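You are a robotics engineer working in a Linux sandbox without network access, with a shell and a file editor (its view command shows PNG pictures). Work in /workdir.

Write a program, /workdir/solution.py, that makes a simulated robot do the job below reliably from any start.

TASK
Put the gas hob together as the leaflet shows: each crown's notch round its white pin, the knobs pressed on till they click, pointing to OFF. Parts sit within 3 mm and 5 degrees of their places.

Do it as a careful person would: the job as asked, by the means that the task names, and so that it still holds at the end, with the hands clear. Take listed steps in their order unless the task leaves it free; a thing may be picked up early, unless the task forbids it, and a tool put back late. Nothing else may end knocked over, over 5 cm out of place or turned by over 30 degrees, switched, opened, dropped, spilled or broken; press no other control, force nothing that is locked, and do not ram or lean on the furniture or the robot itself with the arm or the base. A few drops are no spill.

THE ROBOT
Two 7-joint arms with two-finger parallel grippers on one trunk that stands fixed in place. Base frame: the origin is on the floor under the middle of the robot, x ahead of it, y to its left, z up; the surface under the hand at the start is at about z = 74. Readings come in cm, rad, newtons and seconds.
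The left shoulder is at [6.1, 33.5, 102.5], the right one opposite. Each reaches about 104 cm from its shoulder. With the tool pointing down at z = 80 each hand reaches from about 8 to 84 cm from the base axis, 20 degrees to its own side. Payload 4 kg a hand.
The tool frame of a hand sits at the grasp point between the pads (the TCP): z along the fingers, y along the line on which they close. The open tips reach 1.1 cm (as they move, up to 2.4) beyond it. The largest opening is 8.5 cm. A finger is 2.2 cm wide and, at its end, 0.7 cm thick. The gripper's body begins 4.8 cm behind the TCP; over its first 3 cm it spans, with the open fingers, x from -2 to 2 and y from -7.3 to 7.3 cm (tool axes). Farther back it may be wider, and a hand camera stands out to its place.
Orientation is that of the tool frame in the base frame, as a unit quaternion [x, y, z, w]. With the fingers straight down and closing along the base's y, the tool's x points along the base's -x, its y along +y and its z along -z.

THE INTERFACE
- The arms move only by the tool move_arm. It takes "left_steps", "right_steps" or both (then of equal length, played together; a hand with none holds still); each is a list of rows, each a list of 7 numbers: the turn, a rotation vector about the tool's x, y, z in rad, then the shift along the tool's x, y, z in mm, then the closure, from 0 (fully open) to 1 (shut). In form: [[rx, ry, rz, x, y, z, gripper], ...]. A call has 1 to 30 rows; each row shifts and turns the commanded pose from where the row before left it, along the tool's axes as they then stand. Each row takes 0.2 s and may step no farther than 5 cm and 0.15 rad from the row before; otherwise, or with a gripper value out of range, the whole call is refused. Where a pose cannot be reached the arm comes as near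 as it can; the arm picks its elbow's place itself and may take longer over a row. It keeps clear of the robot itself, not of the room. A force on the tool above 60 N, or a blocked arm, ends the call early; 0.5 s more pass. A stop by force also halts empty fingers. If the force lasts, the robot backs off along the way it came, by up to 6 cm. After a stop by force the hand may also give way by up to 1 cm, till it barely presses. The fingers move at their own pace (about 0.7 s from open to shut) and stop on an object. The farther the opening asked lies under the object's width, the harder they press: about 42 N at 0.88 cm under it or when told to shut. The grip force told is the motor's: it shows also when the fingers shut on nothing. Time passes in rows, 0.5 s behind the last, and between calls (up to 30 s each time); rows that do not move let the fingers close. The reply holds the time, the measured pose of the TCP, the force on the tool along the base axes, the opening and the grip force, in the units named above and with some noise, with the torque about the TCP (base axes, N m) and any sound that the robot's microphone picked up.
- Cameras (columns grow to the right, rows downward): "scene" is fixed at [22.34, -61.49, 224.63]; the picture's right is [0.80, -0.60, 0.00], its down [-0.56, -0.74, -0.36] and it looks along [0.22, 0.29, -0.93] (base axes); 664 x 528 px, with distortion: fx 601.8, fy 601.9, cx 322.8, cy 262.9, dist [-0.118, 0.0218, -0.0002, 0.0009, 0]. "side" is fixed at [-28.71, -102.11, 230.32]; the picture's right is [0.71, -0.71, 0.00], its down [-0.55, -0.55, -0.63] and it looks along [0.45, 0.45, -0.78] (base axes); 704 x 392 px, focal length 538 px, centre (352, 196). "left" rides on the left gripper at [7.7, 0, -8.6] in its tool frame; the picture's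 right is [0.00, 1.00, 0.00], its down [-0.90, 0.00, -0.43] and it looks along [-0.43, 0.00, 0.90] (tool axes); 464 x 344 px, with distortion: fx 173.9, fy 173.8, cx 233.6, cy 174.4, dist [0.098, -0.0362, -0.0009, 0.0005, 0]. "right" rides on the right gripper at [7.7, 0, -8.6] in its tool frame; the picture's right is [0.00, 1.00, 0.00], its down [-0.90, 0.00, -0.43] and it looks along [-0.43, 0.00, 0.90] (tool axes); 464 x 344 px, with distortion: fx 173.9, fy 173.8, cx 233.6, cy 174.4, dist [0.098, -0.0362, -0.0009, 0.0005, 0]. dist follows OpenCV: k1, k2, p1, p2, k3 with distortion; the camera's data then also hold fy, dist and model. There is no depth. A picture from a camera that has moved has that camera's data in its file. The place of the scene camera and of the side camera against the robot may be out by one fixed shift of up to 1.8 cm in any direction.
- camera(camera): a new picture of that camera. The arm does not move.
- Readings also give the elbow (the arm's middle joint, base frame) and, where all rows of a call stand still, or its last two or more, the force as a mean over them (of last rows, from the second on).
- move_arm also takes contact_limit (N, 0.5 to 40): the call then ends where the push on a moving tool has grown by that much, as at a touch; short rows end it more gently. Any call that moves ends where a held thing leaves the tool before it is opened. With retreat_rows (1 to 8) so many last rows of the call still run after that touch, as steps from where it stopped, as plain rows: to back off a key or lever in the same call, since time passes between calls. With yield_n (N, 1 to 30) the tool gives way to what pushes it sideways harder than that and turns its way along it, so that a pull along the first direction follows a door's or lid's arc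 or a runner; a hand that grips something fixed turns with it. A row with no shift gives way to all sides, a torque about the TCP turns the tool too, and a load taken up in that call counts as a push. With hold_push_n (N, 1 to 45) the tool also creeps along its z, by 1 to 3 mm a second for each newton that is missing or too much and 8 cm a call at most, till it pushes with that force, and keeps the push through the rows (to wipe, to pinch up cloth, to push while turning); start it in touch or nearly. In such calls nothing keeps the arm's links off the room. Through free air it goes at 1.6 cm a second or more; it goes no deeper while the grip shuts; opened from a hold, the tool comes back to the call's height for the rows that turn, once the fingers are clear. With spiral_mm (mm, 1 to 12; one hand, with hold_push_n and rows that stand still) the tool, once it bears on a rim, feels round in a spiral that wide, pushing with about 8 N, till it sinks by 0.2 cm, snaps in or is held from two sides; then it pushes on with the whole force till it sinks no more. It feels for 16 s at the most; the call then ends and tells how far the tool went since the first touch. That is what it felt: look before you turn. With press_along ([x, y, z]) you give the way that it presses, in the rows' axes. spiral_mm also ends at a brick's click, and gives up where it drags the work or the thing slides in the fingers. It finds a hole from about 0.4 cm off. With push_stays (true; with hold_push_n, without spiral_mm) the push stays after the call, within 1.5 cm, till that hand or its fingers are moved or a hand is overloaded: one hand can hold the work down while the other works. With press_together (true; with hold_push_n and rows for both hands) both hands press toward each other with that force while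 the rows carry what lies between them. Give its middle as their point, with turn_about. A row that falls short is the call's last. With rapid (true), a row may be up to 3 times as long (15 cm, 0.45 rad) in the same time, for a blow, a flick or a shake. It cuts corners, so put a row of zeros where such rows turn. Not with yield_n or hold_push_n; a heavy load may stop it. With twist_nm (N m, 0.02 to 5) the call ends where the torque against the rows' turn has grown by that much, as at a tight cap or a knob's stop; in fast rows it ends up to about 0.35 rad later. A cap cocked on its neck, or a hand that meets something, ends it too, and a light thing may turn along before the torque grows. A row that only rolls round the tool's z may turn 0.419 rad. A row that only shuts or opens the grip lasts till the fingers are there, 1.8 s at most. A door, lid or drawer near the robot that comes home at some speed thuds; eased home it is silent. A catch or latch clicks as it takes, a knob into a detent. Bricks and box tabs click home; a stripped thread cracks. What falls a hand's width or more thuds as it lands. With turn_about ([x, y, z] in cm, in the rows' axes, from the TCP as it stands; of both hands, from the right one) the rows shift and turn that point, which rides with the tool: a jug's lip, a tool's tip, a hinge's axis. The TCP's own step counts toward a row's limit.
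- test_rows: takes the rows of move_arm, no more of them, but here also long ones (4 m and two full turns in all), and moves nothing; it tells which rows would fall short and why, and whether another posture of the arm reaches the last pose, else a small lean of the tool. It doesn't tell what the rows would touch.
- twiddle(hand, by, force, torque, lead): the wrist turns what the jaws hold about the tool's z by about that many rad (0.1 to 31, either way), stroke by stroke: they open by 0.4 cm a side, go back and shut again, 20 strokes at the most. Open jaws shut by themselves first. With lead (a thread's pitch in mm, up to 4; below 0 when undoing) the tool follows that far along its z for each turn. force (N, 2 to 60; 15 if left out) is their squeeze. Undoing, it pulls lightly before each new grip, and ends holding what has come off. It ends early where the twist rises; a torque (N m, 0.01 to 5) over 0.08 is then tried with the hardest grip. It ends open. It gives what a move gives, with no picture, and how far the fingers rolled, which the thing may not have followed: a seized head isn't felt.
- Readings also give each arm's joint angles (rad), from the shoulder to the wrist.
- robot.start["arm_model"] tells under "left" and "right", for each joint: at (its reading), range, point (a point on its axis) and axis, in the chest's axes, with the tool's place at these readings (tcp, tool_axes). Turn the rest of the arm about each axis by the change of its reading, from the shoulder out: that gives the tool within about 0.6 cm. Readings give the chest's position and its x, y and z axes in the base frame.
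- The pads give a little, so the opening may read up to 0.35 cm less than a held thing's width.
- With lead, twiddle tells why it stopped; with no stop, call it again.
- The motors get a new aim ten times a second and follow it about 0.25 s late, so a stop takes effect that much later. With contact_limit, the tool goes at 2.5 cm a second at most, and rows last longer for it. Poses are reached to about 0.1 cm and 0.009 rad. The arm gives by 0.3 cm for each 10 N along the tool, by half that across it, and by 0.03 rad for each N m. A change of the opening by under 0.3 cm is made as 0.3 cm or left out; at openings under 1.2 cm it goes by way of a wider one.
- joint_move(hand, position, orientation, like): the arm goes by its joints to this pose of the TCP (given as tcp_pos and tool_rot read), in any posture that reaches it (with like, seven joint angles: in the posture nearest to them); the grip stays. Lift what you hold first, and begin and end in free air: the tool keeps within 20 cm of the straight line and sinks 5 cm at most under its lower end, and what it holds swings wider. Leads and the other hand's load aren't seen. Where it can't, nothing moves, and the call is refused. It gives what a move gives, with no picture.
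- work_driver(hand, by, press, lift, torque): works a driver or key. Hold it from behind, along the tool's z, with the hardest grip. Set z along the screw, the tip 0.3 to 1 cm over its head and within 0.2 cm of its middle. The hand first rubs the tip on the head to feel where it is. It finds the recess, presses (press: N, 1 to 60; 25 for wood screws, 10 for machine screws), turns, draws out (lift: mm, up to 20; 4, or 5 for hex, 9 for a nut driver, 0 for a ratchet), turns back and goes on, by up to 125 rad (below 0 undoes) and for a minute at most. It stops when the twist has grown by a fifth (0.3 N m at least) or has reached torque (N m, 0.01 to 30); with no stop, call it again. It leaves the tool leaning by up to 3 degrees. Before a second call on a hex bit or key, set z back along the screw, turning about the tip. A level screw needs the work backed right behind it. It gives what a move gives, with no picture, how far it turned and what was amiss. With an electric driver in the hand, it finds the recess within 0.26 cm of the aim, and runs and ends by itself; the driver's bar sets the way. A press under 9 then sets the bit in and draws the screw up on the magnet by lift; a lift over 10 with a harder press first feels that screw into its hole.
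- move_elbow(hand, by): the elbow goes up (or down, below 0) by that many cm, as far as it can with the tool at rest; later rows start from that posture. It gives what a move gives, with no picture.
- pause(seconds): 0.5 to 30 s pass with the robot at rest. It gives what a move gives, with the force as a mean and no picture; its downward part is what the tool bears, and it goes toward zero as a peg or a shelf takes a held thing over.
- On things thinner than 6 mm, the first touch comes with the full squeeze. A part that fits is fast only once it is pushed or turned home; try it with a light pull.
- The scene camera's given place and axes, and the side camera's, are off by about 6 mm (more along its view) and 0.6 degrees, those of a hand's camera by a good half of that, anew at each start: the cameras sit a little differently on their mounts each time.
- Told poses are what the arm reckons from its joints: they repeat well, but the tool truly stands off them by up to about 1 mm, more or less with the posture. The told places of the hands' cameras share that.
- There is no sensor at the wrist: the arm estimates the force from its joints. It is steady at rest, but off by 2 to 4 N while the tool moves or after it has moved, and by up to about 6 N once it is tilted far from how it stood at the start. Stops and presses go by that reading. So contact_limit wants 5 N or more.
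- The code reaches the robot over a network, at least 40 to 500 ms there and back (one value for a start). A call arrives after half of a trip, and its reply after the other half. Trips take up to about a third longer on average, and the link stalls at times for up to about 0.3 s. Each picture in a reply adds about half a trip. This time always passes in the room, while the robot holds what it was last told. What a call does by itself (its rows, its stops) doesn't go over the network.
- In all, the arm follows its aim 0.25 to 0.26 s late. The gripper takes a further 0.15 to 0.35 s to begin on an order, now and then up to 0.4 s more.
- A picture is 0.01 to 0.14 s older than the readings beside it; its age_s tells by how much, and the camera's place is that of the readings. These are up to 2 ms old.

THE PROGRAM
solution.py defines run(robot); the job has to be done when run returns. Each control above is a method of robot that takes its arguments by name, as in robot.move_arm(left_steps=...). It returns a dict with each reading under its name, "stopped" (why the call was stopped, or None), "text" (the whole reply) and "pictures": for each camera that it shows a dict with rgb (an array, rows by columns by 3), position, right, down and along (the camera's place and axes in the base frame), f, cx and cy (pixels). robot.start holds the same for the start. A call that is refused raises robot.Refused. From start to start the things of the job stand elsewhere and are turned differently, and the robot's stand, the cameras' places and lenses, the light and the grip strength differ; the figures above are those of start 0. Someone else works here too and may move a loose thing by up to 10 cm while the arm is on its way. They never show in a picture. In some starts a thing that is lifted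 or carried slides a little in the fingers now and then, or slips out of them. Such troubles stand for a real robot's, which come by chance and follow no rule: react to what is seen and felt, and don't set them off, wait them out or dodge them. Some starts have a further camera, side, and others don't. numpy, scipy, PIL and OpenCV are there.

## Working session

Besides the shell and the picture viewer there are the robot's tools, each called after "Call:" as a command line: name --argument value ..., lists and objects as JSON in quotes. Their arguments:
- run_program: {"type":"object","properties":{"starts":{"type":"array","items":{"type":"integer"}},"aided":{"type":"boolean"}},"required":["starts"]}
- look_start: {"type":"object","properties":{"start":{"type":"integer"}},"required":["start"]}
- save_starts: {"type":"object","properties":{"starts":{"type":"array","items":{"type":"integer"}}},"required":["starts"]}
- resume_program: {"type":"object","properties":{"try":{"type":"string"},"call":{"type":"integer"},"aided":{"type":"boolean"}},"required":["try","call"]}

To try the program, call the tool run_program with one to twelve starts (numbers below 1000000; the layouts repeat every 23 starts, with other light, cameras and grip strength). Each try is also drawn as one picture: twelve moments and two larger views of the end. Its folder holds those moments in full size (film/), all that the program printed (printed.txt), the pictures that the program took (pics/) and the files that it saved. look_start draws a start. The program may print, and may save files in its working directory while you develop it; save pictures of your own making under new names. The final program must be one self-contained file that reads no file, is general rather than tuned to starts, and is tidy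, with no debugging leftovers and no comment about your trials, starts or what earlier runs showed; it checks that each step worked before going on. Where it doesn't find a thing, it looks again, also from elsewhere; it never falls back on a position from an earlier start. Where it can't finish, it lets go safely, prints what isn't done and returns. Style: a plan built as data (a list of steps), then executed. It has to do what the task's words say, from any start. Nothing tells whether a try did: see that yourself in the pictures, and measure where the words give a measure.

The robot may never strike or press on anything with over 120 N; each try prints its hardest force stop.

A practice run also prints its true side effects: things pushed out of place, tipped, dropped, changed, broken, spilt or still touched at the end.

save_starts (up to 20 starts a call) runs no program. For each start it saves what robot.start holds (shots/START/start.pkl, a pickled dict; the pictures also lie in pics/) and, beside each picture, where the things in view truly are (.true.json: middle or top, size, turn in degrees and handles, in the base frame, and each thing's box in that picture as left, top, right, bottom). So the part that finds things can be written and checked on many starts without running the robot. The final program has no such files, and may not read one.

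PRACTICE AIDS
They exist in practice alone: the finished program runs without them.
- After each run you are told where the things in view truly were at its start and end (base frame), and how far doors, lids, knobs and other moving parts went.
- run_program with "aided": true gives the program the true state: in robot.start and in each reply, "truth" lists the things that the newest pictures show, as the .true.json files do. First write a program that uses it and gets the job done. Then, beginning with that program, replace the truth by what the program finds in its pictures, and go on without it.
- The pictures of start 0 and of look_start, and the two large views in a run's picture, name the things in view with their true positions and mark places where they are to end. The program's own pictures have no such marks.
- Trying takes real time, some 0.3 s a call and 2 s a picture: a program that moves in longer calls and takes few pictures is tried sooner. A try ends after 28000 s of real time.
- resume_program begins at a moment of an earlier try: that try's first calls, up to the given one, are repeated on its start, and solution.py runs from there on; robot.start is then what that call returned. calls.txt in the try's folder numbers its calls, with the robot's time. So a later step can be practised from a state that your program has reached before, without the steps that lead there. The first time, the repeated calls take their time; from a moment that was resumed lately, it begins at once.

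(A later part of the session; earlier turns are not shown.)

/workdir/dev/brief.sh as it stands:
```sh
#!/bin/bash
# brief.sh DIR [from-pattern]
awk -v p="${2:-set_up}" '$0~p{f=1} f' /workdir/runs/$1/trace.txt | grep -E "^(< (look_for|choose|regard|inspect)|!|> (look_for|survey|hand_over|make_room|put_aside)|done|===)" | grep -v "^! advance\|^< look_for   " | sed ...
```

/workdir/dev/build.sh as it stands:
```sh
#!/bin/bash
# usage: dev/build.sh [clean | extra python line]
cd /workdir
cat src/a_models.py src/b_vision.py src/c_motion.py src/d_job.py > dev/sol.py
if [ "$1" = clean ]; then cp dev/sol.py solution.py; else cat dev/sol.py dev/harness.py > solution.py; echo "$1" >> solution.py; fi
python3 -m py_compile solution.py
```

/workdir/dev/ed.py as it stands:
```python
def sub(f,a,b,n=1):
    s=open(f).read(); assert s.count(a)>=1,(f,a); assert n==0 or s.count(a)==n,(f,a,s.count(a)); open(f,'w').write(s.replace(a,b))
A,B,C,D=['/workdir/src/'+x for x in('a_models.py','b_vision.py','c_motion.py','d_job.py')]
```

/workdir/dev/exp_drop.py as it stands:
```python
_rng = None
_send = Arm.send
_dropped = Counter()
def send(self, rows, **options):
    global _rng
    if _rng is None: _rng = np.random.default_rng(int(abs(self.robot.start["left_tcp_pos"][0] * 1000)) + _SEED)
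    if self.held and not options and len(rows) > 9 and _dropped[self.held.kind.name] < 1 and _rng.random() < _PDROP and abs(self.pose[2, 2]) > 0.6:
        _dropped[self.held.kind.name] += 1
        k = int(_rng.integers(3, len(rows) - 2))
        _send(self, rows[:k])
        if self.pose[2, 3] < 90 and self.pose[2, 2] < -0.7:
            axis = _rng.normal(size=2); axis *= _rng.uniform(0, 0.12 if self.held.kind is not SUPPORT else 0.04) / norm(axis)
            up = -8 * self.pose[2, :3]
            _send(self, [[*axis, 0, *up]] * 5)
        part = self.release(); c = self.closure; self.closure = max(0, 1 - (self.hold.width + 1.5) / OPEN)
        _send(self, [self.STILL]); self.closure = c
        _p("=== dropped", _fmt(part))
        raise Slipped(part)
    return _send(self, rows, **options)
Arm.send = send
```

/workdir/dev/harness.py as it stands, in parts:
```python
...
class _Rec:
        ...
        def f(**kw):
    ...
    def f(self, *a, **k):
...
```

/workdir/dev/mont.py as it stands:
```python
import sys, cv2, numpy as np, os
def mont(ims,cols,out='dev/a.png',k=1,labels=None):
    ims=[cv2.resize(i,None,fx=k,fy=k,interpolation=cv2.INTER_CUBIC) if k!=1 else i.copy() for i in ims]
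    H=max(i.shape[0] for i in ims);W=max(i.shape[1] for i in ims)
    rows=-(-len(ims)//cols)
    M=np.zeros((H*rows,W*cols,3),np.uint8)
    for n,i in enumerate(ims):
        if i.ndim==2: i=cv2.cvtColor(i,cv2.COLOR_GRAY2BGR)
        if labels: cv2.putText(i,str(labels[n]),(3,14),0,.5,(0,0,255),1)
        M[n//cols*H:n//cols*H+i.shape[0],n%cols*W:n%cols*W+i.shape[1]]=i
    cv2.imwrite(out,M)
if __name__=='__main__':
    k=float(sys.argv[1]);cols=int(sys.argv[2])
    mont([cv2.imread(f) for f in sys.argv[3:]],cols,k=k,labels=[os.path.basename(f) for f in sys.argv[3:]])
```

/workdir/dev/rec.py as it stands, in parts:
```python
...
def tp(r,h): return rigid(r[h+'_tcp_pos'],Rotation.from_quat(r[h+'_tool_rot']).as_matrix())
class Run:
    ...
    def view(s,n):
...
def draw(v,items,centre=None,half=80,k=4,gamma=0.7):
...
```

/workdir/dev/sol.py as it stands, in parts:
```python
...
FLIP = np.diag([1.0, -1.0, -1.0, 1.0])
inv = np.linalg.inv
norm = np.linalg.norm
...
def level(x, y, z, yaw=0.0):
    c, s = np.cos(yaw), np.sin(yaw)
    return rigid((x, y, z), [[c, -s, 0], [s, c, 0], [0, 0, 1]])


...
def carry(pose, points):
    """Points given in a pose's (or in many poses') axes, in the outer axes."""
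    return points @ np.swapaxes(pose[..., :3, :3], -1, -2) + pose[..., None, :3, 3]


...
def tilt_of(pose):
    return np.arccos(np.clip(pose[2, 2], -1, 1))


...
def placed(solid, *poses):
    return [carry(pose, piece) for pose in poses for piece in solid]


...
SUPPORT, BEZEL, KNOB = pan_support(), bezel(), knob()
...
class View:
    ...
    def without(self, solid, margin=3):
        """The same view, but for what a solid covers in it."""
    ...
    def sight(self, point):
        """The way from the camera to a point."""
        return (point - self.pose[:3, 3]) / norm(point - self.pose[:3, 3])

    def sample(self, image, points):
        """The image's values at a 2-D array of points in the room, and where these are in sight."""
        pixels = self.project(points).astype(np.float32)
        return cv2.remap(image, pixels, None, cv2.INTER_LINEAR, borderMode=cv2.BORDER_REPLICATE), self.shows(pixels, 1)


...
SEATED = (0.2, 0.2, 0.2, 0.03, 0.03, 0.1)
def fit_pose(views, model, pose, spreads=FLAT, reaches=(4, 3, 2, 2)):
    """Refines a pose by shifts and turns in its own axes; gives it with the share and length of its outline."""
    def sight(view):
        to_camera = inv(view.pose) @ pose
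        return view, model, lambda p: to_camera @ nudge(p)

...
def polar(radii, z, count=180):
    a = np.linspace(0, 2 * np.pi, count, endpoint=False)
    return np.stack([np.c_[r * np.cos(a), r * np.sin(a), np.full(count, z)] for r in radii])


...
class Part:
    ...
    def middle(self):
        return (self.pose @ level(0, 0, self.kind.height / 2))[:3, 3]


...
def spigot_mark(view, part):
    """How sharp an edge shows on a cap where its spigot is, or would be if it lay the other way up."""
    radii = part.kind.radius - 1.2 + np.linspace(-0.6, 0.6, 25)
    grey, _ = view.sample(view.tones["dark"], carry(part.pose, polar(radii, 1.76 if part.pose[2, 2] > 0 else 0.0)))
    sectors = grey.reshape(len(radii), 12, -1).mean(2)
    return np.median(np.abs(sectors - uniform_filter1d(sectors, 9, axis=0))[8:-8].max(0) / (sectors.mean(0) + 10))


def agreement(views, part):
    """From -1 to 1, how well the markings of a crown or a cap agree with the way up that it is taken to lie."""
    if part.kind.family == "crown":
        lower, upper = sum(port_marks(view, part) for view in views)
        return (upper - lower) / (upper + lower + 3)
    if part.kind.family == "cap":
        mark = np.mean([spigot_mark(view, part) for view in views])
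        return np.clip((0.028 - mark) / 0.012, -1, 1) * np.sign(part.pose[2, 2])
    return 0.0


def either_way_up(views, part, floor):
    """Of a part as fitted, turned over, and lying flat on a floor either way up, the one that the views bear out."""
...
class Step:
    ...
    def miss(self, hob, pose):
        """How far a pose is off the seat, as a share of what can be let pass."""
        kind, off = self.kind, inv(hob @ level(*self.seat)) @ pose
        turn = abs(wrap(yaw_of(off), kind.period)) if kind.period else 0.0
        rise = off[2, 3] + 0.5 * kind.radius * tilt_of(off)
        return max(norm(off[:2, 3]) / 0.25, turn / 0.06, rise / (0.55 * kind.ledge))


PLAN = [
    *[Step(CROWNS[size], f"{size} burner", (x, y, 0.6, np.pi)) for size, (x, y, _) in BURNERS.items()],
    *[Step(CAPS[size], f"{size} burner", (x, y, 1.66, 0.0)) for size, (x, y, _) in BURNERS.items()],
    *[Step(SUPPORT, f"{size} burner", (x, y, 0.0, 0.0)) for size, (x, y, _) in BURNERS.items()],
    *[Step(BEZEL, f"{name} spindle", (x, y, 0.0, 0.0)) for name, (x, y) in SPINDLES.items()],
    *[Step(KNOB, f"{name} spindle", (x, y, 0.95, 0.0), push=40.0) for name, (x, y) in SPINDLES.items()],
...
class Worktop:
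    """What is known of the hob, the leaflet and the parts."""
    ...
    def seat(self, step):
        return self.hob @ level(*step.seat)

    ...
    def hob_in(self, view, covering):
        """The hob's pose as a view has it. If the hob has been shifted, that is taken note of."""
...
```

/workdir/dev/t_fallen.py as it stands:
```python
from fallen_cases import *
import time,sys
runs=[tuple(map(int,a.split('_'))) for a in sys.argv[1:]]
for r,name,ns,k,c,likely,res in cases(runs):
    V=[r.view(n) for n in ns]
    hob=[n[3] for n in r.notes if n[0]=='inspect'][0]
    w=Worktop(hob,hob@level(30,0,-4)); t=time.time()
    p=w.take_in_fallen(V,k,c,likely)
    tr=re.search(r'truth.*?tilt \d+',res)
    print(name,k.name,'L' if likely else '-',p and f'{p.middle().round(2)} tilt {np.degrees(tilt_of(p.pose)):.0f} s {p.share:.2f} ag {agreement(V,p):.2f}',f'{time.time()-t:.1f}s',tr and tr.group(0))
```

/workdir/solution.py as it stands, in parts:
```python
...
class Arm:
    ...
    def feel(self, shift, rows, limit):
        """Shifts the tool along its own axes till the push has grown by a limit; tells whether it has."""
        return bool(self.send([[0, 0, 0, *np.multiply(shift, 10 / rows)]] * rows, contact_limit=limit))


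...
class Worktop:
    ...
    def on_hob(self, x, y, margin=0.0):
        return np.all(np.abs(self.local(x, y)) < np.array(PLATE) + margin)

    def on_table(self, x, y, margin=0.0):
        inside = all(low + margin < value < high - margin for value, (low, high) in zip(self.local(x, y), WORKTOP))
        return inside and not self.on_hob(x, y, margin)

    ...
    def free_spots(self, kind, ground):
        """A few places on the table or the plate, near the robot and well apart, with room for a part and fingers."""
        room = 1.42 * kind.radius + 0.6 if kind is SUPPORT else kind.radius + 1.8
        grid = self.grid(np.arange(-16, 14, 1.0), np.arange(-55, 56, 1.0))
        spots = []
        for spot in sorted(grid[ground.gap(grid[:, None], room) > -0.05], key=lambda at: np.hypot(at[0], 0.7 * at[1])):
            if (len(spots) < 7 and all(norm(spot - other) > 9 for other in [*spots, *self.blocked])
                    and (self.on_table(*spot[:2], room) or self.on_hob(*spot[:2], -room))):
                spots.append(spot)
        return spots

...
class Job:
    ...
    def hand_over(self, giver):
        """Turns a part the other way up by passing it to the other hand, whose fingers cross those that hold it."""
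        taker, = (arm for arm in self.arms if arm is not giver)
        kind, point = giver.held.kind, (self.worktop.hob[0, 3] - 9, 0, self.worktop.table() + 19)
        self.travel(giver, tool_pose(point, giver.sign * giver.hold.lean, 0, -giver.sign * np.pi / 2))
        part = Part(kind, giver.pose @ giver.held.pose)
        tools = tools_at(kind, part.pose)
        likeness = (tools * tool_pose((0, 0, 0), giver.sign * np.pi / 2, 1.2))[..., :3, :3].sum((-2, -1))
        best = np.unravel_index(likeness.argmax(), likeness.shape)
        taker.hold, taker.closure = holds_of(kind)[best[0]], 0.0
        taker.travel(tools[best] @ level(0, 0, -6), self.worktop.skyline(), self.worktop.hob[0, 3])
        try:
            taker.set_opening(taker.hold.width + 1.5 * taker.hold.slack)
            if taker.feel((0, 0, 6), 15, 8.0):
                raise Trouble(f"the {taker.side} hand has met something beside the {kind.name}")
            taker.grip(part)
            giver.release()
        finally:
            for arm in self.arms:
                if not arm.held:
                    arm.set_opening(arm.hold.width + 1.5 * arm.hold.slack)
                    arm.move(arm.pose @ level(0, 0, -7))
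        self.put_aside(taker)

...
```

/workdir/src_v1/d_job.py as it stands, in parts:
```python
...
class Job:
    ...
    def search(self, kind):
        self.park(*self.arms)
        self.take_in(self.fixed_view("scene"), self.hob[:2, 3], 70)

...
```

```bash
cd /workdir && grep -B8 -A1 "^! hand_over: the fingers" runs/015_start2/trace.txt runs/015_start22/trace.txt | cut -d: -f2- | sed -E 's/ q \[[^]]*\]//; s/^runs[^ ]*//' | cut -c1-200 | head -60
```

```text
 hand_over right
  #390 move_arm right n=26  t 907.4 [56.04, -0.04, 92.99] F [-1.6, 2.1, 0.6] op 4.07 37.2 
  #391 move_arm left n=22  t 912.5 [56.05, 9.88, 95.32] F [0.5, -2.3, -1.5] op 8.53 0.1 
  #392 move_arm left n=1  t 914.0 [56.08, 9.9, 95.3] F [2.2, -3.2, -1.9] op 5.84 0.1 
 8.0} t 917.7 [56.13, 4.28, 93.2] F [1.0, -2.0, -1.0] op 5.84 0.1 
  #394 move_arm left n=1  t 919.5 [55.61, 4.27, 93.11] F [-8.2, 1.8, -1.5] op 1.32 37.7 
  #395 move_arm left n=1  t 921.6 [56.19, 4.27, 93.16] F [2.2, -2.5, -1.6] op 5.84 0.1 
  #396 move_arm left n=7  t 923.8 [56.13, 10.79, 95.64] F [0.8, -2.5, -1.3] op 5.84 0.0 
! hand_over: the fingers did not close on the bezel as they should
 the fingers did not close on the bezel as they should
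--
  #585 move_arm left n=25  t 1408.0 [56.09, 0.05, 92.88] F [0.5, -2.9, -1.0] op 4.12 37.3 
 'right', 'by': 15.0} t 1409.4 [22.14, -70.58, 97.63] F [-1.9, 0.0, -0.4] op 8.53 0.1 right hand out of reach, approached as far as the arm can: row 1
  #587 move_arm right n=22  t 1414.5 [56.16, -9.81, 94.99] F [-2.1, 1.3, -1.4] op 8.53 0.1 
  #588 move_arm right n=1  t 1416.0 [56.16, -9.83, 94.98] F [-2.0, 1.3, -1.3] op 5.84 0.1 
 8.0} t 1419.7 [56.14, -4.12, 92.91] F [-1.6, 1.3, -0.7] op 5.84 0.0 
  #590 move_arm right n=1  t 1421.5 [55.6, -4.18, 92.82] F [-12.5, -2.9, -1.3] op 1.28 37.9 
  #591 move_arm right n=1  t 1423.2 [56.15, -4.19, 92.95] F [-3.3, 1.2, -0.2] op 5.92 0.1 
  #592 move_arm right n=7  t 1425.3 [56.11, -10.78, 95.33] F [-1.6, 1.4, -1.6] op 5.92 0.1 
! hand_over: the fingers did not close on the bezel as they should
 the fingers did not close on the bezel as they should
--
 hand_over right
  #615 move_arm right n=21  t 1485.1 [56.02, -0.02, 92.96] F [-3.5, 1.4, 0.6] op 4.12 37.6 
  #616 move_arm left n=22  t 1490.2 [56.45, 9.96, 95.26] F [0.9, -1.2, -1.0] op 8.53 0.1 
  #617 move_arm left n=1  t 1491.7 [56.45, 9.99, 95.23] F [0.9, -1.3, -0.6] op 5.92 0.2 
 8.0} t 1495.4 [56.42, 4.32, 93.14] F [0.6, -2.5, -0.2] op 5.92 0.0 
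  #619 move_arm left n=1  t 1497.2 [56.97, 4.81, 93.1] F [7.8, 1.5, -1.3] op 1.32 37.9 
  #620 move_arm left n=1  t 1498.7 [56.46, 4.35, 93.2] F [1.1, -2.3, -1.9] op 5.88 0.0 
  #621 move_arm left n=7  t 1500.8 [56.46, 10.96, 95.51] F [1.2, -2.2, -0.4] op 5.88 0.0 
! hand_over: the fingers did not close on the bezel as they should
 the fingers did not close on the bezel as they should
--
 hand_over left
  #356 move_arm left n=24  t 908.1 [61.08, 0.09, 92.96] F [3.0, 8.0, 0.3] op 4.06 37.8 
  #357 move_arm right n=23  t 913.6 [61.02, -9.65, 95.36] F [0.4, -3.7, 0.0] op 8.51 0.2 
  #358 move_arm right n=1  t 915.0 [61.05, -9.7, 95.34] F [-0.4, -3.6, 0.0] op 5.82 0.0 
 8.0} t 918.8 [61.05, -3.98, 93.33] F [0.2, -4.8, 1.1] op 5.82 0.0 
  #360 move_arm right n=1  t 920.8 [61.76, -4.64, 93.25] F [7.4, -8.4, 0.2] op 1.31 37.7 
  #361 move_arm right n=1  t 922.4 [61.03, -3.95, 93.34] F [0.9, -4.5, 0.1] op 5.82 0.0 
  #362 move_arm right n=7  t 924.6 [61.02, -10.56, 95.74] F [-0.2, -4.2, 0.0] op 5.82 0.1 
! hand_over: the fingers did not close on the bezel as they should
 the fingers did not close on the bezel as they should
--
  #386 move_arm right n=26  t 992.4 [61.11, 0.03, 93.07] F [0.3, -3.1, -0.4] op 4.0 38.0 
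 'left', 'by': 15.0} t 994.4 [22.3, 70.45, 97.57] F [0.4, 0.4, 0.8] op 8.51 0.1 left hand out of reach, approached as far as the arm can: row 1
  #388 move_arm left n=22  t 999.7 [61.24, 9.97, 95.26] F [3.4, 3.7, -0.9] op 8.51 0.0 
  #389 move_arm left n=1  t 1001.1 [61.21, 10.03, 95.24] F [4.1, 3.8, -1.1] op 5.92 0.1 
 8.0} t 1004.9 [61.29, 4.35, 93.24] F [3.0, 5.1, 0.0] op 5.92 0.1 
  #391 move_arm left n=1  t 1007.3 [61.31, 4.45, 93.23] F [2.5, 6.2, -1.0] op 0.0 27.8 
  #392 move_arm left n=1  t 1008.9 [61.25, 4.32, 93.2] F [1.9, 4.4, -0.6] op 5.95 0.3 
  #393 move_arm left n=7  t 1011.1 [61.28, 11.0, 95.61] F [1.9, 4.7, -1.8] op 5.92 0.1 
! hand_over: the fingers did not close on the bezel as they should
 the fingers did not close on the bezel as they should
```

```bash
cd /workdir && grep -B6 -A1 "^! let_go" runs/015_start2/trace.txt runs/015_start10/trace.txt | cut -c1-260 | head -30; dev/brief.sh 015_start22 | grep -B8 -A6 "does not sit" | cut -c1-200
```

```text
runs/015_start2/trace.txt-! seat_part: the large cap has slipped out of the fingers
runs/015_start2/trace.txt-! advance: the large cap has slipped out of the fingers
runs/015_start2/trace.txt-> recover the large cap has slipped out of the fingers
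runs/015_start2/trace.txt-> let_go right
runs/015_start2/trace.txt-  #213 move_arm right n=1  t 479.2 [66.62, -16.57, 81.14] F [-0.9, 1.5, -2.0] op 8.53 0.0 q [0.1, 0.88, -0.08, 1.32, -0.25, 0.81, 0.24] 
runs/015_start2/trace.txt-  #214 move_arm right n=7  t 481.3 [66.37, -16.25, 86.31] F [-0.2, 0.8, -0.6] op 8.53 0.0 q [0.09, 0.83, -0.09, 1.25, -0.26, 0.96, 0.23] 
runs/015_start2/trace.txt:! let_go: the right hand fell short
runs/015_start2/trace.txt-< recover   cpu 0.0
--
runs/015_start10/trace.txt-! seat_part: the medium crown has slipped out of the fingers
runs/015_start10/trace.txt-! advance: the medium crown has slipped out of the fingers
runs/015_start10/trace.txt-> recover the medium crown has slipped out of the fingers
runs/015_start10/trace.txt-> let_go left
runs/015_start10/trace.txt-  #39 move_arm left n=1  t 98.2 [72.23, 12.7, 81.86] F [0.2, 1.1, 1.8] op 8.05 0.1 q [0.52, 1.06, 0.25, 0.92, 0.1, 1.08, -0.48] 
runs/015_start10/trace.txt-  #40 move_arm left n=7  t 100.4 [72.25, 12.74, 86.14] F [0.7, 0.6, -0.9] op 8.05 0.0 q [0.53, 1.03, 0.27, 0.83, 0.11, 1.2, -0.47] 
runs/015_start10/trace.txt:! let_go: the left hand fell short
runs/015_start10/trace.txt-> let_go left
```

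```bash
cd /workdir && cat > dev/t_short.py <<'EOF'
from rec import *
for run,st,ns in((15,2,range(209,216)),(15,10,range(35,43))):
    r=Run(run,st)
    for n in ns:
        name,kw,rep=r.calls[n-1]
        if name!='move_arm': print(n,name);continue
        h='left' if 'left_steps' in kw else 'right'
        P=tp(rep,h)
        print(n,h,P[:3,3],Rotation.from_matrix((P@FLIP)[:3,:3]).as_euler('ZYX').round(3),np.sum(kw[h+'_steps'],0).round(3),rep[h+'_joint angles'][6],[l for l in rep['text'].split('\n') if not l.startswith(('t:','left_','right_','chest','truth'))][:2])
EOF
python3 dev/t_short.py | cut -c1-260; grep -n "does not sit" runs/015_start22/trace.txt
```

```text
209 right [ 70.11 -47.37  76.39] [-0.28  -0.176  0.003] [0. 0. 0. 0. 0. 0. 1.] 0.08 ["right joints allow a turn about the tool's z of: [3.665, -3.665]"]
210 right [ 66.36 -16.42  83.21] [ 0.215 -0.176  0.003] [   0.086   -0.001   -0.487  -41.802 -304.473  -76.829   17.   ] 0.024 ["right joints allow a turn about the tool's z of: [3.665, -3.665]"]
211 right [ 66.65 -16.57  81.15] [ 0.212 -0.165  0.233] [ 0.265 -0.028  0.    -6.99   0.127 39.384  5.   ] 0.244 ["right joints allow a turn about the tool's z of: [3.84, -3.665]"]
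212 right [ 66.62 -16.57  81.15] [ 0.212 -0.167  0.231] [0.    0.    0.    0.    0.    0.    0.118] 0.243 ["right joints allow a turn about the tool's z of: [3.84, -3.491]"]
213 right [ 66.62 -16.57  81.14] [ 0.212 -0.167  0.231] [0. 0. 0. 0. 0. 0. 0.] 0.243 ["right joints allow a turn about the tool's z of: [3.84, -3.491]"]
214 right [ 66.37 -16.25  86.31] [ 0.214 -0.144  0.266] [  0.      0.     -0.     11.642 -15.872 -67.411   0.   ] 0.227 ["right joints allow a turn about the tool's z of: [3.665, -3.491]"]
215 right [ 61.51 -17.37  89.16] [ 0.269 -0.251  0.   ] [ -0.256   0.098  -0.06  -44.952  -8.221 -36.188   0.   ] 0.042 ["right joints allow a turn about the tool's z of: [3.84, -3.84]"]
35 left [57.57 47.7  76.42] [-1.857 -0.173  0.003] [0. 0. 0. 0. 0. 0. 1.] 1.955 ["left joints allow a turn about the tool's z of: [1.571, -5.934]"]
36 left [72.09 12.47 83.61] [ 0.009 -0.172  0.011] [  0.32   -0.006  -1.839 328.113  37.697 -17.182  21.   ] -0.318 ["left joints allow a turn about the tool's z of: [3.84, -3.142]"]
37 left [72.19 12.68 81.83] [-0.003 -0.222  0.24 ] [ 0.261  0.046  0.    -6.858  0.444 39.405  5.   ] -0.48 ["left joints allow a turn about the tool's z of: [3.84, -2.967]"]
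38 left [72.24 12.68 81.91] [-0.002 -0.222  0.236] [0.  0.  0.  0.  0.  0.  0.2] -0.478 ["left joints allow a turn about the tool's z of: [3.84, -2.967]"]
39 left [72.23 12.7  81.86] [-0.002 -0.222  0.236] [0.    0.    0.    0.    0.    0.    0.055] -0.478 ["left joints allow a turn about the tool's z of: [3.84, -2.967]"]
40 left [72.25 12.74 86.14] [-0.001 -0.216  0.267] [  0.      0.      0.     14.186 -14.725 -61.175   0.387] -0.469 ["left joints allow a turn about the tool's z of: [3.84, -2.967]"]
41 left [72.25 12.73 86.13] [-0.001 -0.216  0.267] [0. 0. 0. 0. 0. 0. 0.] -0.469 ["left joints allow a turn about the tool's z of: [3.84, -2.967]"]
42 left [72.26 12.71 88.38] [-0.001 -0.216  0.267] [ -0.      0.      0.      4.848  -5.81  -21.283   0.   ] -0.459 ["left joints allow a turn about the tool's z of: [3.84, -2.967]"]
458:! advance: the large cap does not sit as it should
459:> recover the large cap does not sit as it should
```

```bash
cd /workdir && python3 - <<'EOF' | cut -c1-250
import sys; sys.path.insert(0,'dev')
from rec import *
r=Run(15,2)
for n in (210,211,212,214):
    name,kw,rep=r.calls[n-1]
    print(n,{k:v for k,v in rep.items() if k.startswith('right') or k in('stopped','t','heard')})
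    print(np.array(kw['right_steps'])[-3:])
EOF
sed -n 440,462p runs/015_start22/trace.txt | sed -E 's/ q \[[^]]*\]//' | cut -c1-220
```

```text
210 {'stopped': None, 't': 474.1, 'right_tcp_pos': [66.36, -16.42, 83.21], 'right_tool_rot': [0.99, 0.107, 0.087, -0.011], 'right_wrist_force': [-1.8, 0.3, -1.3], 'right_moment': [-0.1, -0.3, -0.06], 'right_opening': 5.96, 'right_grip_force': 37.6, '
[[  0.008  -0.     -0.044  -1.54  -28.297  -0.244   1.   ]
 [  0.008  -0.     -0.044  -0.396 -28.337  -0.041   1.   ]
 [  0.008  -0.     -0.044   0.748 -28.329   0.162   1.   ]]
211 {'stopped': None, 't': 475.8, 'right_tcp_pos': [66.65, -16.57, 81.15], 'right_tool_rot': [0.983, 0.114, 0.069, -0.124], 'right_wrist_force': [-6.2, -5.6, 22.7], 'right_moment': [-1.05, -0.23, -0.26], 'right_opening': 5.96, 'right_grip_force': 37.
[[ 0.053 -0.006  0.    -1.398  0.025  7.877  1.   ]
 [ 0.053 -0.006  0.    -1.398  0.025  7.877  1.   ]
 [ 0.053 -0.006  0.    -1.398  0.025  7.877  1.   ]]
212 {'stopped': None, 't': 477.9, 'right_tcp_pos': [66.62, -16.57, 81.15], 'right_tool_rot': [0.983, 0.114, 0.07, -0.123], 'right_wrist_force': [-1.0, 1.4, -2.0], 'right_mean force': [-0.92, 1.39, -2.05], 'right_moment': [-0.14, -0.15, -0.11], 'right
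[[0.    0.    0.    0.    0.    0.    0.118]]
214 {'stopped': None, 't': 481.3, 'right_tcp_pos': [66.37, -16.25, 86.31], 'right_tool_rot': [0.982, 0.115, 0.057, -0.139], 'right_wrist_force': [-0.2, 0.8, -0.6], 'right_moment': [-0.12, -0.12, -0.21], 'right_opening': 8.53, 'right_grip_force': 0.0,
[[  0.      0.     -0.      1.94   -2.645 -11.235   0.   ]
 [  0.      0.     -0.      0.97   -1.323  -5.618   0.   ]
 [  0.      0.      0.      0.      0.      0.      0.   ]]
> regard right
  #209 camera right pic 56
  fit_held large cap shift [-0.01  0.01 -0.02] tilt 0.0 turn 0.0 s 1.00
< regard ([69.96 -5.11 77.95] yaw 0.28) held <large cap [77.9  -6.56 81.06] yaw 15.2 tilt 0.3 s 1.00> in hand [-0.918  0.008  2.355] truth [77.9, -6.5, 81.8] yaw 96.0 tilt 0 ERR [-0.   -0.06 -0.04] dyaw  cpu 0.1
  #210 move_arm right n=8  t 523.4 [77.62, -13.74, 83.38] F [1.0, -0.2, -0.7] op 5.92 37.7 
  #211 move_arm right n=9 {'contact_limit': 6.0} t 526.0 [77.64, -13.63, 82.28] F [0.6, 0.4, 1.3] op 5.92 37.0 stopped in row 9 (right hand): TOUCH
  lower large cap touch True miss [0.03 0.05 0.57]
> let_go right
  #212 move_arm right n=1  t 527.4 [77.64, -13.64, 82.27] F [0.8, 0.5, 0.9] op 7.23 0.0 
  #213 move_arm right n=2  t 528.6 [77.59, -13.66, 84.21] F [0.4, 0.2, -0.5] op 7.23 0.2 
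< let_go <large cap [ 78.04 -13.51  79.79] yaw 15.1 tilt 0.4 s 1.00> truth [78.1, -13.5, 80.3] yaw 95.0 tilt 0 ERR [-0.07 -0.02  0.19] dyaw  cpu 0.0
< seat_part <large cap [ 78.04 -13.51  79.79] yaw 15.1 tilt 0.4 s 1.00> truth [78.1, -13.5, 80.3] yaw 95.0 tilt 0 ERR [-0.07 -0.02  0.19] dyaw  cpu 0.3
> inspect large cap on the large burner
  #214 move_arm right n=7  t 530.8 [78.22, -13.47, 85.79] F [0.2, -0.8, 0.3] op 8.51 0.0 
  #215 camera right pic 57
  #216 move_arm right n=9  t 534.3 [70.56, -15.56, 82.83] F [0.7, -0.7, 0.2] op 8.51 0.1 
  #217 camera right pic 58
< inspect False truth [78.1, -13.5, 80.3] yaw 95.0 tilt 0 ERR [-0.05 -0.04  0.04] dyaw  cpu 0.2
! advance: the large cap does not sit as it should
> recover the large cap does not sit as it should
< recover   cpu 0.0
> advance large cap on the large burner
> look_for <large cap [ 78.04 -13.51  79.79] yaw 15.1 tilt 0.4 s 1.00>
```

```bash
cd /workdir && cat > dev/t_ins.py <<'EOF'
from rec import *
from mont import mont
r=Run(15,22)
hob=[n[3] for n in r.notes if n[0]=='inspect'][0]
w=Worktop(hob,hob@level(30,0,-4)); w.seated=set(PLAN[:5]); step=PLAN[5]; kind=step.kind
views=[]
for n in(215,217):
    views.append(r.view(n)); exp=Part(kind,w.seat(step))
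    h=w.hob_in(views[-1],exp)
    pose,share,_=fit_pose(views,kind.model,h@level(*step.seat),SEATED,(5,3,2,2))
    print(n,share,step.miss(h,pose),agreement(views,Part(kind,pose)),[spigot_mark(v,Part(kind,pose)) for v in views])
mont([draw(v,[],exp.middle(),half=50,k=4) for v in views],2)
EOF
python3 dev/t_ins.py
```

```text
215 0.7676056338028169 1.0618274775532082 1.0 [np.float32(0.012351584)]
217 0.7142857142857143 1.1578822781387017 1.0 [np.float32(0.011626785), np.float32(0.0075736903)]
```

View /workdir/dev/a.png

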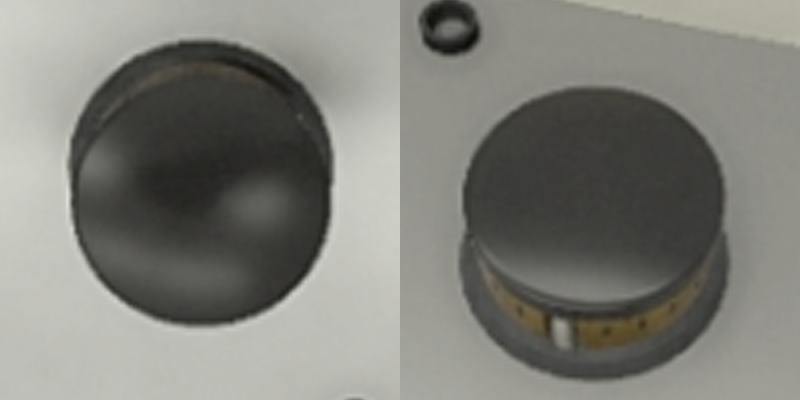

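```bash
cd /workdir && python3 - <<'EOF'
import sys; sys.path.insert(0,'dev')
from ed import *
sub(B,'''def agreement(views, part):
    """From -1 to 1, how well the markings of a crown or a cap agree with the way up that it is taken to lie."""
''','''def hole_radius(view, part):
    """The radius of a bezel's hole in its upper face; the hole widens towards the underside."""
    radii = np.linspace(0.5, 1.3, 33)
    grey, _ = view.sample(view.tones["dark"], carry(part.pose, polar(radii, 0.87 if part.pose[2, 2] > 0 else 0.0, 36)))
    rise = np.abs(grey[4:] - grey[:-4])
    rim = np.average(np.tile(radii[2:-2, None], 36), 0, np.maximum(rise - 0.6 * rise.max(0), 1e-9))
    return np.median(rim.reshape(2, -1).mean(0))


def agreement(views, part):
    """From -1 to 1, how well a part's looks agree with the way up that it is taken to lie."""
''')
sub(B,'''np.sign(part.pose[2, 2])
    return 0.0''','''np.sign(part.pose[2, 2])
    if part.kind is BEZEL:
        radius = np.median([hole_radius(view, part) for view in views])
        return np.clip((0.893 - radius) / 0.035, -1, 1) * np.sign(part.pose[2, 2])
    return 0.0''')
EOF
dev/build.sh; cat > dev/t_ins2.py <<'EOF'
from rec import *
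import sys,collections
S=collections.defaultdict(list)
for d in sorted(sum([glob.glob(f'/workdir/runs/{int(a):03d}_*') for a in sys.argv[1:]],[])):
    run,st=re.search(r'(\d+)_start(\d+)',d).groups(); r=Run(run,st); seated=set(); t=r.trace.split('\n')
    for n in r.notes:
        if n[0]!='inspect': continue
        step=PLAN[n[2]];kind=step.kind;hob=n[3]
        i=next(i for i,l in enumerate(t) if l.startswith(f'  #{n[1]} camera'))
        j=max(k for k in range(i) if t[k].startswith('> inspect'))
        ns=[int(x) for x in re.findall(r'#(\d+) camera','\n'.join(t[j:i+1]))]
        w=Worktop(hob,hob@level(30,0,-4)); w.seated=set(seated); seated.add(step)
        covers=[p for o in w.seated if o.kind is SUPPORT and kind.family=='cap' for p in placed(SUPPORT.solid,w.seat(o))]
        views=[r.view(ns[0]).without(covers)]; exp=Part(kind,w.seat(step)); h=w.hob_in(views[0],exp)
        fits=[fit_pose(views,kind.model,h@level(*step.seat)@level(0,0,0,turn),SEATED,(5,3,2,2)) for turn in ((0,-0.12,0.12) if kind.family=='crown' else (0,))]
        pose,share,_=max(fits,key=lambda f:f[1]); off=inv(h@level(*step.seat))@pose
        slant=np.degrees(np.arccos(-views[0].sight(exp.middle())[2]))
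        S[kind.family].append((share,step.miss(h,pose),norm(off[:2,3]),off[2,3],tilt_of(off),agreement(views,Part(kind,pose)),slant))
        if share<0.6 or step.miss(h,pose)>0.8 or S[kind.family][-1][5]<0: print(run,st,ns,step,np.round(S[kind.family][-1],2),t[i+1][:14],t[i+1].split('ERR')[-1][:30])
for k,v in S.items(): print(k,len(v),'\n',np.percentile(v,[0,10,50,90,100],axis=0).round(2))
EOF
python3 dev/t_ins2.py 12 13 14 15
```

```text
012 0 [113] medium cap on the medium burner [ 0.91  0.32  0.07  0.08  0.01 -1.   27.79] < inspect True  [-0.01 -0.03 -0.57] dyaw  cpu
012 0 [203] bezel on the left spindle [ 0.91  0.81  0.2   0.18  0.02  1.   36.13] < inspect True  [-0.02 -0.02  0.02] dyaw  cpu
012 11 [41, 43] medium crown on the medium burner [ 0.9   1.51  0.12  0.12  0.01 -0.18 19.62] < inspect True  [-0.1   0.15 -0.02] dyaw 1.1 
012 9 [59] small crown on the small burner [ 0.95  1.    0.07 -0.03  0.01  0.85 34.91] < inspect True  [ 0.03  0.07 -0.  ] dyaw -1.0
014 18 [170] medium crown on the medium burner [ 0.9   0.35  0.03  0.15  0.01 -0.01 16.96] < inspect True  [ 19.05 -45.49   4.57] dyaw 1
014 18 [226] large crown on the large burner [ 0.94  0.64  0.16  0.21  0.02 -0.13 24.27] < inspect True  [  4.58 -59.29   4.57] dyaw 8
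014 20 [396] bezel on the left spindle [ 0.94  0.92  0.23  0.3   0.03  1.   30.15] < inspect True  [-2.63 18.62  3.98] dyaw  cpu
014 20 [415, 417] bezel on the middle spindle [ 0.9   1.02  0.26  0.29  0.03  1.   29.93] < inspect True  [ 1.17 13.42  3.98] dyaw  cpu
014 20 [532, 534] bezel on the right spindle [ 0.94  1.03  0.14  0.37  0.03  1.   29.85] < inspect True  [ 0.06  0.12 -0.12] dyaw  cpu
014 21 [222] medium crown on the medium burner [ 0.89  0.39  0.1   0.1   0.02 -0.05 17.13] < inspect True  [  2.24 -41.49   4.48] dyaw 1
015 10 [447, 451] medium cap on the medium burner [ 0.43  0.56  0.14 -0.25  0.03  1.   24.42] < inspect True  [0.08 0.06 0.06] dyaw  cpu 0.
015 10 [455, 459] large cap on the large burner [ 0.71  1.27  0.32 -0.34  0.07  0.95 25.19] < inspect True  [ 0.07 -0.04  0.06] dyaw  cpu
015 2 [41] medium crown on the medium burner [ 0.89  0.34  0.08  0.14  0.01 -0.01 19.09] < inspect True  [-0.01 -0.09 -0.03] dyaw 1.0 
015 2 [104] small crown on the small burner [ 0.96  0.9   0.06  0.01  0.01  0.74 34.71] < inspect True  [ 0.09 -0.09 -0.03] dyaw -0.0
015 22 [127, 129] large crown on the large burner [ 0.84  1.79  0.15  0.23  0.02  0.15 19.25] < inspect True  [-0.05 -0.04 -0.02] dyaw 0.2 
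015 22 [215, 217] large cap on the large burner [ 0.77  1.06  0.24  0.25  0.04  1.   19.5 ] < inspect Fals  [-0.05 -0.04  0.04] dyaw  cpu
015 22 [598, 601] medium cap on the medium burner [ 0.57  1.02  0.25 -0.25  0.04  1.   24.71] < inspect True  [-0.1  -0.04  0.04] dyaw  cpu
015 8 [59, 61] medium crown on the medium burner [ 0.87  2.18  0.14  0.13  0.    0.05 17.36] < inspect True  [-0.12 -0.02 -0.04] dyaw 1.1 
015 8 [480, 482] large cap on the large burner [ 0.64  1.55  0.39  0.24  0.06  0.33 27.14] < inspect True  [-0.09 -0.02  0.02] dyaw  cpu
crown 36 
 [[ 0.76  0.13  0.02 -0.03  0.   -0.18 16.96]
 [ 0.82  0.27  0.03 -0.01  0.01 -0.01 18.23]
 [ 0.93  0.38  0.08  0.05  0.01  0.5  27.04]
 [ 0.96  0.95  0.13  0.15  0.02  0.85 35.61]
 [ 0.97  2.18  0.16  0.23  0.03  0.92 36.  ]]
cap 42 
 [[ 0.43  0.05  0.01 -0.34  0.   -1.   17.49]
 [ 0.64  0.15  0.04 -0.22  0.01  0.57 19.93]
 [ 0.88  0.27  0.07 -0.12  0.01  1.   27.32]
 [ 0.94  0.75  0.19 -0.04  0.04  1.   35.9 ]
 [ 0.96  1.55  0.39  0.25  0.07  1.   37.07]]
support 42 
 [[ 0.71  0.05  0.01 -0.23  0.    0.   17.  ]
 [ 0.78  0.1   0.02 -0.16  0.    0.   22.78]
 [ 0.84  0.25  0.06 -0.11  0.    0.   33.33]
 [ 0.89  0.45  0.11 -0.07  0.01  0.   34.05]
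 [ 0.89  0.6   0.15 -0.05  0.01  0.   34.6 ]]
bezel 26 
 [[ 0.78  0.07  0.02 -0.06  0.01  1.   27.95]
 [ 0.85  0.25  0.04 -0.04  0.01  1.   29.97]
 [ 0.94  0.47  0.11  0.09  0.02  1.   36.22]
 [ 0.96  0.87  0.19  0.24  0.03  1.   37.1 ]
 [ 1.    1.03  0.26  0.37  0.03  1.   38.15]]
knob 33 
 [[ 0.74  0.11  0.03 -0.21  0.    0.   17.92]
 [ 0.89  0.16  0.04 -0.16  0.    0.   33.81]
 [ 0.93  0.26  0.06 -0.06  0.    0.   34.37]
 [ 1.    0.36  0.08 -0.    0.01  0.   35.29]
 [ 1.    0.5   0.1   0.04  0.02  0.   36.01]]
```

```bash
cd /workdir && python3 - <<'EOF'
import sys; sys.path.insert(0,'dev')
from ed import *
sub(D,'''            if taker.feel((0, 0, 6), 15, 8.0):
                raise''','''            if taker.feel((0, 0, 6.35), 16, 8.0) and (inv(taker.pose) @ tools[best])[2, 3] > 0.3:
                raise''')
sub('dev/exp_drop.py','up = -8 * self.pose[2, :3]','up = _rng.uniform(0, 4) * self.pose[2, :3]')
EOF
dev/build.sh; python3 dev/t_fallen.py 15_2 15_22 15_8 2>&1 | grep bezel | cut -c1-150; cat dev/exp_flip.py >> solution.py; echo '_KINDS=[BEZEL,BEZEL,SUPPORT]' >> solution.py
```

```text
15_2_326 bezel L [58.92 33.09 74.42] tilt 180 s 0.90 ag 1.00 2.7s truth [56.2, 33.4, 80.7] yaw -129.0 tilt 31
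15_2_350 bezel L [ 52.99 -13.07  78.42] tilt 0 s 0.70 ag 1.00 3.4s truth [53.0, -13.1, 78.4] yaw -9.0 tilt 0
15_2_375 bezel - [49.06 17.12 74.42] tilt 180 s 0.92 ag 1.00 3.1s truth [49.1, 17.2, 74.5] yaw 21.0 tilt 180
15_2_407 bezel - [ 52.9  -13.18  78.42] tilt 180 s 0.78 ag 1.00 3.2s truth [52.9, -13.2, 78.5] yaw -6.0 tilt 180
15_2_433 bezel L [ 52.99 -13.2   78.43] tilt 5 s 0.81 ag 1.00 0.1s truth [53.0, -13.2, 78.4] yaw -132.0 tilt 0
15_2_461 bezel - [ 52.76 -13.26  78.42] tilt 180 s 0.74 ag 1.00 2.9s truth [52.8, -13.3, 78.5] yaw -5.0 tilt 180
15_2_488 bezel L [ 52.91 -13.08  78.43] tilt 5 s 0.70 ag 1.00 2.9s truth [52.9, -13.1, 78.4] yaw -127.0 tilt 0
15_2_517 bezel - [ 52.73 -13.29  78.42] tilt 180 s 0.76 ag 1.00 3.1s truth [52.7, -13.3, 78.5] yaw -9.0 tilt 180
15_2_544 bezel L [ 52.93 -13.08  78.42] tilt 0 s 0.74 ag 1.00 0.1s truth [52.9, -13.1, 78.4] yaw -113.0 tilt 0
15_2_573 bezel - [ 52.72 -13.33  78.42] tilt 180 s 0.79 ag 0.88 3.3s truth [52.7, -13.3, 78.5] yaw -22.0 tilt 180
15_2_603 bezel L [ 53.12 -13.28  78.42] tilt 180 s 0.81 ag 0.96 3.0s truth [53.2, -13.1, 78.5] yaw -38.0 tilt 180
15_22_343 bezel - [64.83 33.32 74.43] tilt 180 s 0.88 ag 1.00 2.5s truth [64.8, 33.4, 74.5] yaw 32.0 tilt 180
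15_22_374 bezel - [53.93 16.93 74.43] tilt 180 s 0.96 ag 1.00 2.8s truth [53.9, 17.0, 74.5] yaw -10.0 tilt 180
15_22_404 bezel - [ 58.09 -13.12  78.43] tilt 180 s 0.93 ag 1.00 3.0s truth [58.1, -13.0, 78.5] yaw -57.0 tilt 180
15_22_432 bezel L [53.99 16.96 74.43] tilt 0 s 0.87 ag 1.00 0.1s truth [53.9, 17.0, 74.4] yaw -121.0 tilt 0
15_22_452 bezel L [ 61.48 -26.79  74.43] tilt 0 s 0.93 ag 1.00 0.1s truth [61.5, -26.7, 74.4] yaw 173.0 tilt 0
15_22_475 bezel L [ 78.83 -52.74  74.43] tilt 0 s 0.83 ag 1.00 0.1s truth [78.9, -52.7, 74.4] yaw -70.0 tilt 0
15_8_342 bezel L [ 61.04 -32.29  75.36] tilt 23 s 0.71 ag 1.00 2.5s truth [61.1, -32.2, 75.3] yaw -83.0 tilt 26
15_8_361 bezel L [ 49.06 -36.11  74.41] tilt 0 s 0.88 ag 1.00 0.2s truth [49.1, -36.1, 74.4] yaw 8.0 tilt 0
15_8_381 bezel L [ 51.42 -49.27  74.41] tilt 0 s 0.89 ag 1.00 0.1s truth [51.4, -49.3, 74.4] yaw 137.0 tilt 0
```

```bash
cd /workdir && python3 - <<'EOF'
import sys; sys.path.insert(0,'dev')
from ed import *
sub(D,'''            if (len(spots) < 7 and all(norm(spot - other) > 9 for other in [*spots, *self.blocked])
                    and (self.on_table(*spot[:2], room) or self.on_hob(*spot[:2], -room))):
                spots.append(spot)''','''            plain = self.on_table(*spot[:2], room) or self.on_hob(*spot[:2], -room) and kind is not BEZEL
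            if plain and len(spots) < 7 and all(norm(spot - other) > 9 for other in [*spots, *self.blocked]):
                spots.append(spot)''')
sub(D,'''        """A few places on the table or the plate, near the robot and well apart, with room for a part and fingers."""''',
'''        """A few places near the robot, well apart, with room for a part and fingers, where the part shows well."""''')
EOF
dev/build.sh; cat dev/exp_flip.py >> solution.py; echo '_KINDS=[BEZEL,SUPPORT]' >> solution.py; cat dev/t_plan.py | head -40
```

```text
from sol import *
import pickle,json,time,sys
NM={'knob bezel':'bezel','hob knob':'knob'}
K={k.name:k for k in KINDS}
class R: pass
def world(s):
    r=R();r.start=pickle.load(open(f'shots/{s}/start.pkl','rb'));J=Job(r);j=J.worktop=Worktop(None,None)
    T={}
    for c in ['scene','side','left','right']:
        try: t=json.load(open(f'shots/{s}/pics/000_{c}.true.json'))['things']
        except: continue
        for x in t: T[(x['name'],tuple(x['centre']))]=x
    for x in T.values():
        if x['name']=='gas hob': j.hob=level(*x['centre'][:2],78);continue
        k=K[NM.get(x['name'],x['name'].replace(' burner',''))]
        j.loose.append(Part(k,level(*x['centre'][:2],74,np.radians(x['yaw']+{'crown':-90,'knob':90}.get(k.family,0)))))
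    j.leaflet=j.hob@level(25,0,-4)
    v=View(r.start['pictures']['scene']);h=find_hob(v,(65,-5),50,np.arange(-np.pi,np.pi,np.pi/36))
    if h is not None:
        v.pose=j.hob@inv(h)@v.pose;j.leaflet=find_leaflet(v,j.hob)
    return J
if __name__=='__main__':
  for s in map(int,sys.argv[1:]) if len(sys.argv)>1 else range(23):
    J=world(s);j=J.worktop;out=[];t0=time.time()
    for step in PLAN:
        o=''
        for _ in range(3):
            p=max((p for p in j.loose if p.kind is step.kind),key=lambda p:p.pose[1,3])
            try:
                J.vantage(p.pose[:3,3]+(0,0,p.kind.height),16,0,())
                t=J.choose(p,step)
            except Trouble as e: o+='FAIL '+str(e);break
            j.loose.remove(p)
            o+=f"{t.arm.side[0].upper()}{np.degrees(np.arcsin(t.pick[2,0])):.0f}({t.cost:.1f})"
            if t.final: j.seated.add(step);break
            o+='>'+('P' if t.goal[2,3]>77 else 'T')+'>';j.loose.append(Part(p.kind,t.goal))
        out.append(o)
    print(s,j.hob[:2,3],' '.join(out),round(time.time()-t0))
```

Call:
run_program --starts '[2,22]' --aided true

```text
start 2: the program ran to its end; ended at 239 s after 87 calls; force stops 0; side effects: none; picture: runs/016_start2/film.png
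truly, at the start (base frame, cm): small burner crown middle [81.6, 43.2, 74.8], turned 160.0 degrees; small burner cap middle [52.4, -56.8, 74.7], turned 168.0 degrees; pan support middle [53.0, 22.2, 76.3], turned -90.0 degrees; medium burner crown middle [64.8, 46.8, 74.8], turned -157.0 degrees; medium burner cap middle [78.6, -57.7, 74.7], turned 66.0 degrees; pan support middle [72.1, 22.6, 76.3], turned -73.0 degrees; large burner crown middle [45.9, 36.4, 74.8], turned 33.0 degrees; large burner cap middle [70.6, -47.5, 74.7], turned -121.0 degrees; pan support middle [78.9, -33.2, 76.3], turned -111.0 degrees; knob bezel middle [53.2, -30.7, 74.4], turned -107.0 degrees; knob bezel middle [60.8, -29.6, 74.4], turned -26.0 degrees; knob bezel middle [58.3, 36.0, 74.4], turned -129.0 degrees; hob knob middle [54.0, -46.8, 75.4], turned -34.0 degrees; hob knob middle [69.3, -55.8, 75.4], turned -63.0 degrees; hob knob middle [60.0, -43.6, 75.4], turned 100.0 degrees; gas hob middle [65.0, -5.0, 77.0], turned -90.0 degrees
truly, at the end (base frame, cm): 
Stopped: there is no room to put the pan support down.
Not done: medium crown on the medium burner.
Not done: small crown on the small burner.
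Not done: large crown on the large burner.
Not done: medium cap on the medium burner.
Not done: small cap on the small burner.
Not done: large cap on the large burner.
Not done: pan support on the medium burner.
Not done: pan support on the small burner.
Not done: pan support on the large burner.
Not done: bezel on the left spindle.
Not done: bezel on the middle spindle.
Not done: bezel on the right spindle.
Not done: knob on the left spindle.
Not done: knob on the middle spindle.
Not done: knob on the right spindle.

start 22: the program ran to its end; ended at 1267 s after 500 calls; force stops 0; side effects: none; picture: runs/016_start22/film.png
truly, at the start (base frame, cm): small burner crown middle [74.6, 37.5, 74.8], turned 5.0 degrees; small burner cap middle [62.4, -33.6, 74.7], turned -164.0 degrees; pan support middle [65.6, 22.6, 76.3], turned -85.0 degrees; medium burner crown middle [62.4, 36.6, 74.8], turned 155.0 degrees; medium burner cap middle [58.9, -45.3, 74.7], turned -114.0 degrees; pan support middle [83.7, 25.1, 76.3], turned -77.0 degrees; large burner crown middle [74.2, 46.3, 74.8], turned 179.0 degrees; large burner cap middle [88.3, -56.3, 74.7], turned 66.0 degrees; pan support middle [93.2, -37.3, 76.3], turned -119.0 degrees; knob bezel middle [61.5, -26.7, 74.4], turned 173.0 degrees; knob bezel middle [78.9, -52.7, 74.4], turned -70.0 degrees; knob bezel middle [64.4, 48.6, 74.4], turned 17.0 degrees; hob knob middle [55.4, -28.9, 75.4], turned 118.0 degrees; hob knob middle [75.3, -31.4, 75.4], turned -74.0 degrees; hob knob middle [70.2, -38.6, 75.4], turned -94.0 degrees; gas hob middle [70.0, -5.0, 77.0], turned -90.0 degrees
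truly, at the end (base frame, cm): small burner crown middle [62.3, 3.5, 79.4], turned -90.0 degrees; small burner cap middle [62.3, 3.6, 80.3], turned -148.0 degrees; pan support middle [62.3, 3.5, 80.3], turned -90.0 degrees; medium burner crown middle [78.1, 3.4, 79.4], turned -90.0 degrees; medium burner cap middle [78.1, 3.4, 80.3], turned -36.0 degrees; pan support middle [78.1, 3.5, 80.3], turned -90.0 degrees; large burner crown middle [78.0, -13.6, 79.4], turned -90.0 degrees; large burner cap middle [78.0, -13.6, 80.3], turned 95.0 degrees; pan support middle [78.0, -13.5, 80.3], turned -90.0 degrees; knob bezel middle [60.1, -8.6, 78.4], turned 133.0 degrees; knob bezel middle [59.9, -19.1, 78.4], turned -39.0 degrees; knob bezel middle [63.8, -13.9, 78.4], turned -161.0 degrees; hob knob middle [63.8, -13.8, 80.4], turned -90.0 degrees; hob knob middle [60.0, -8.6, 80.4], turned -90.0 degrees; hob knob middle [60.0, -19.0, 80.4], turned -90.0 degrees
Trouble: the pan support is no longer where it was.
Trouble: the fingers met something beside the medium cap.
```

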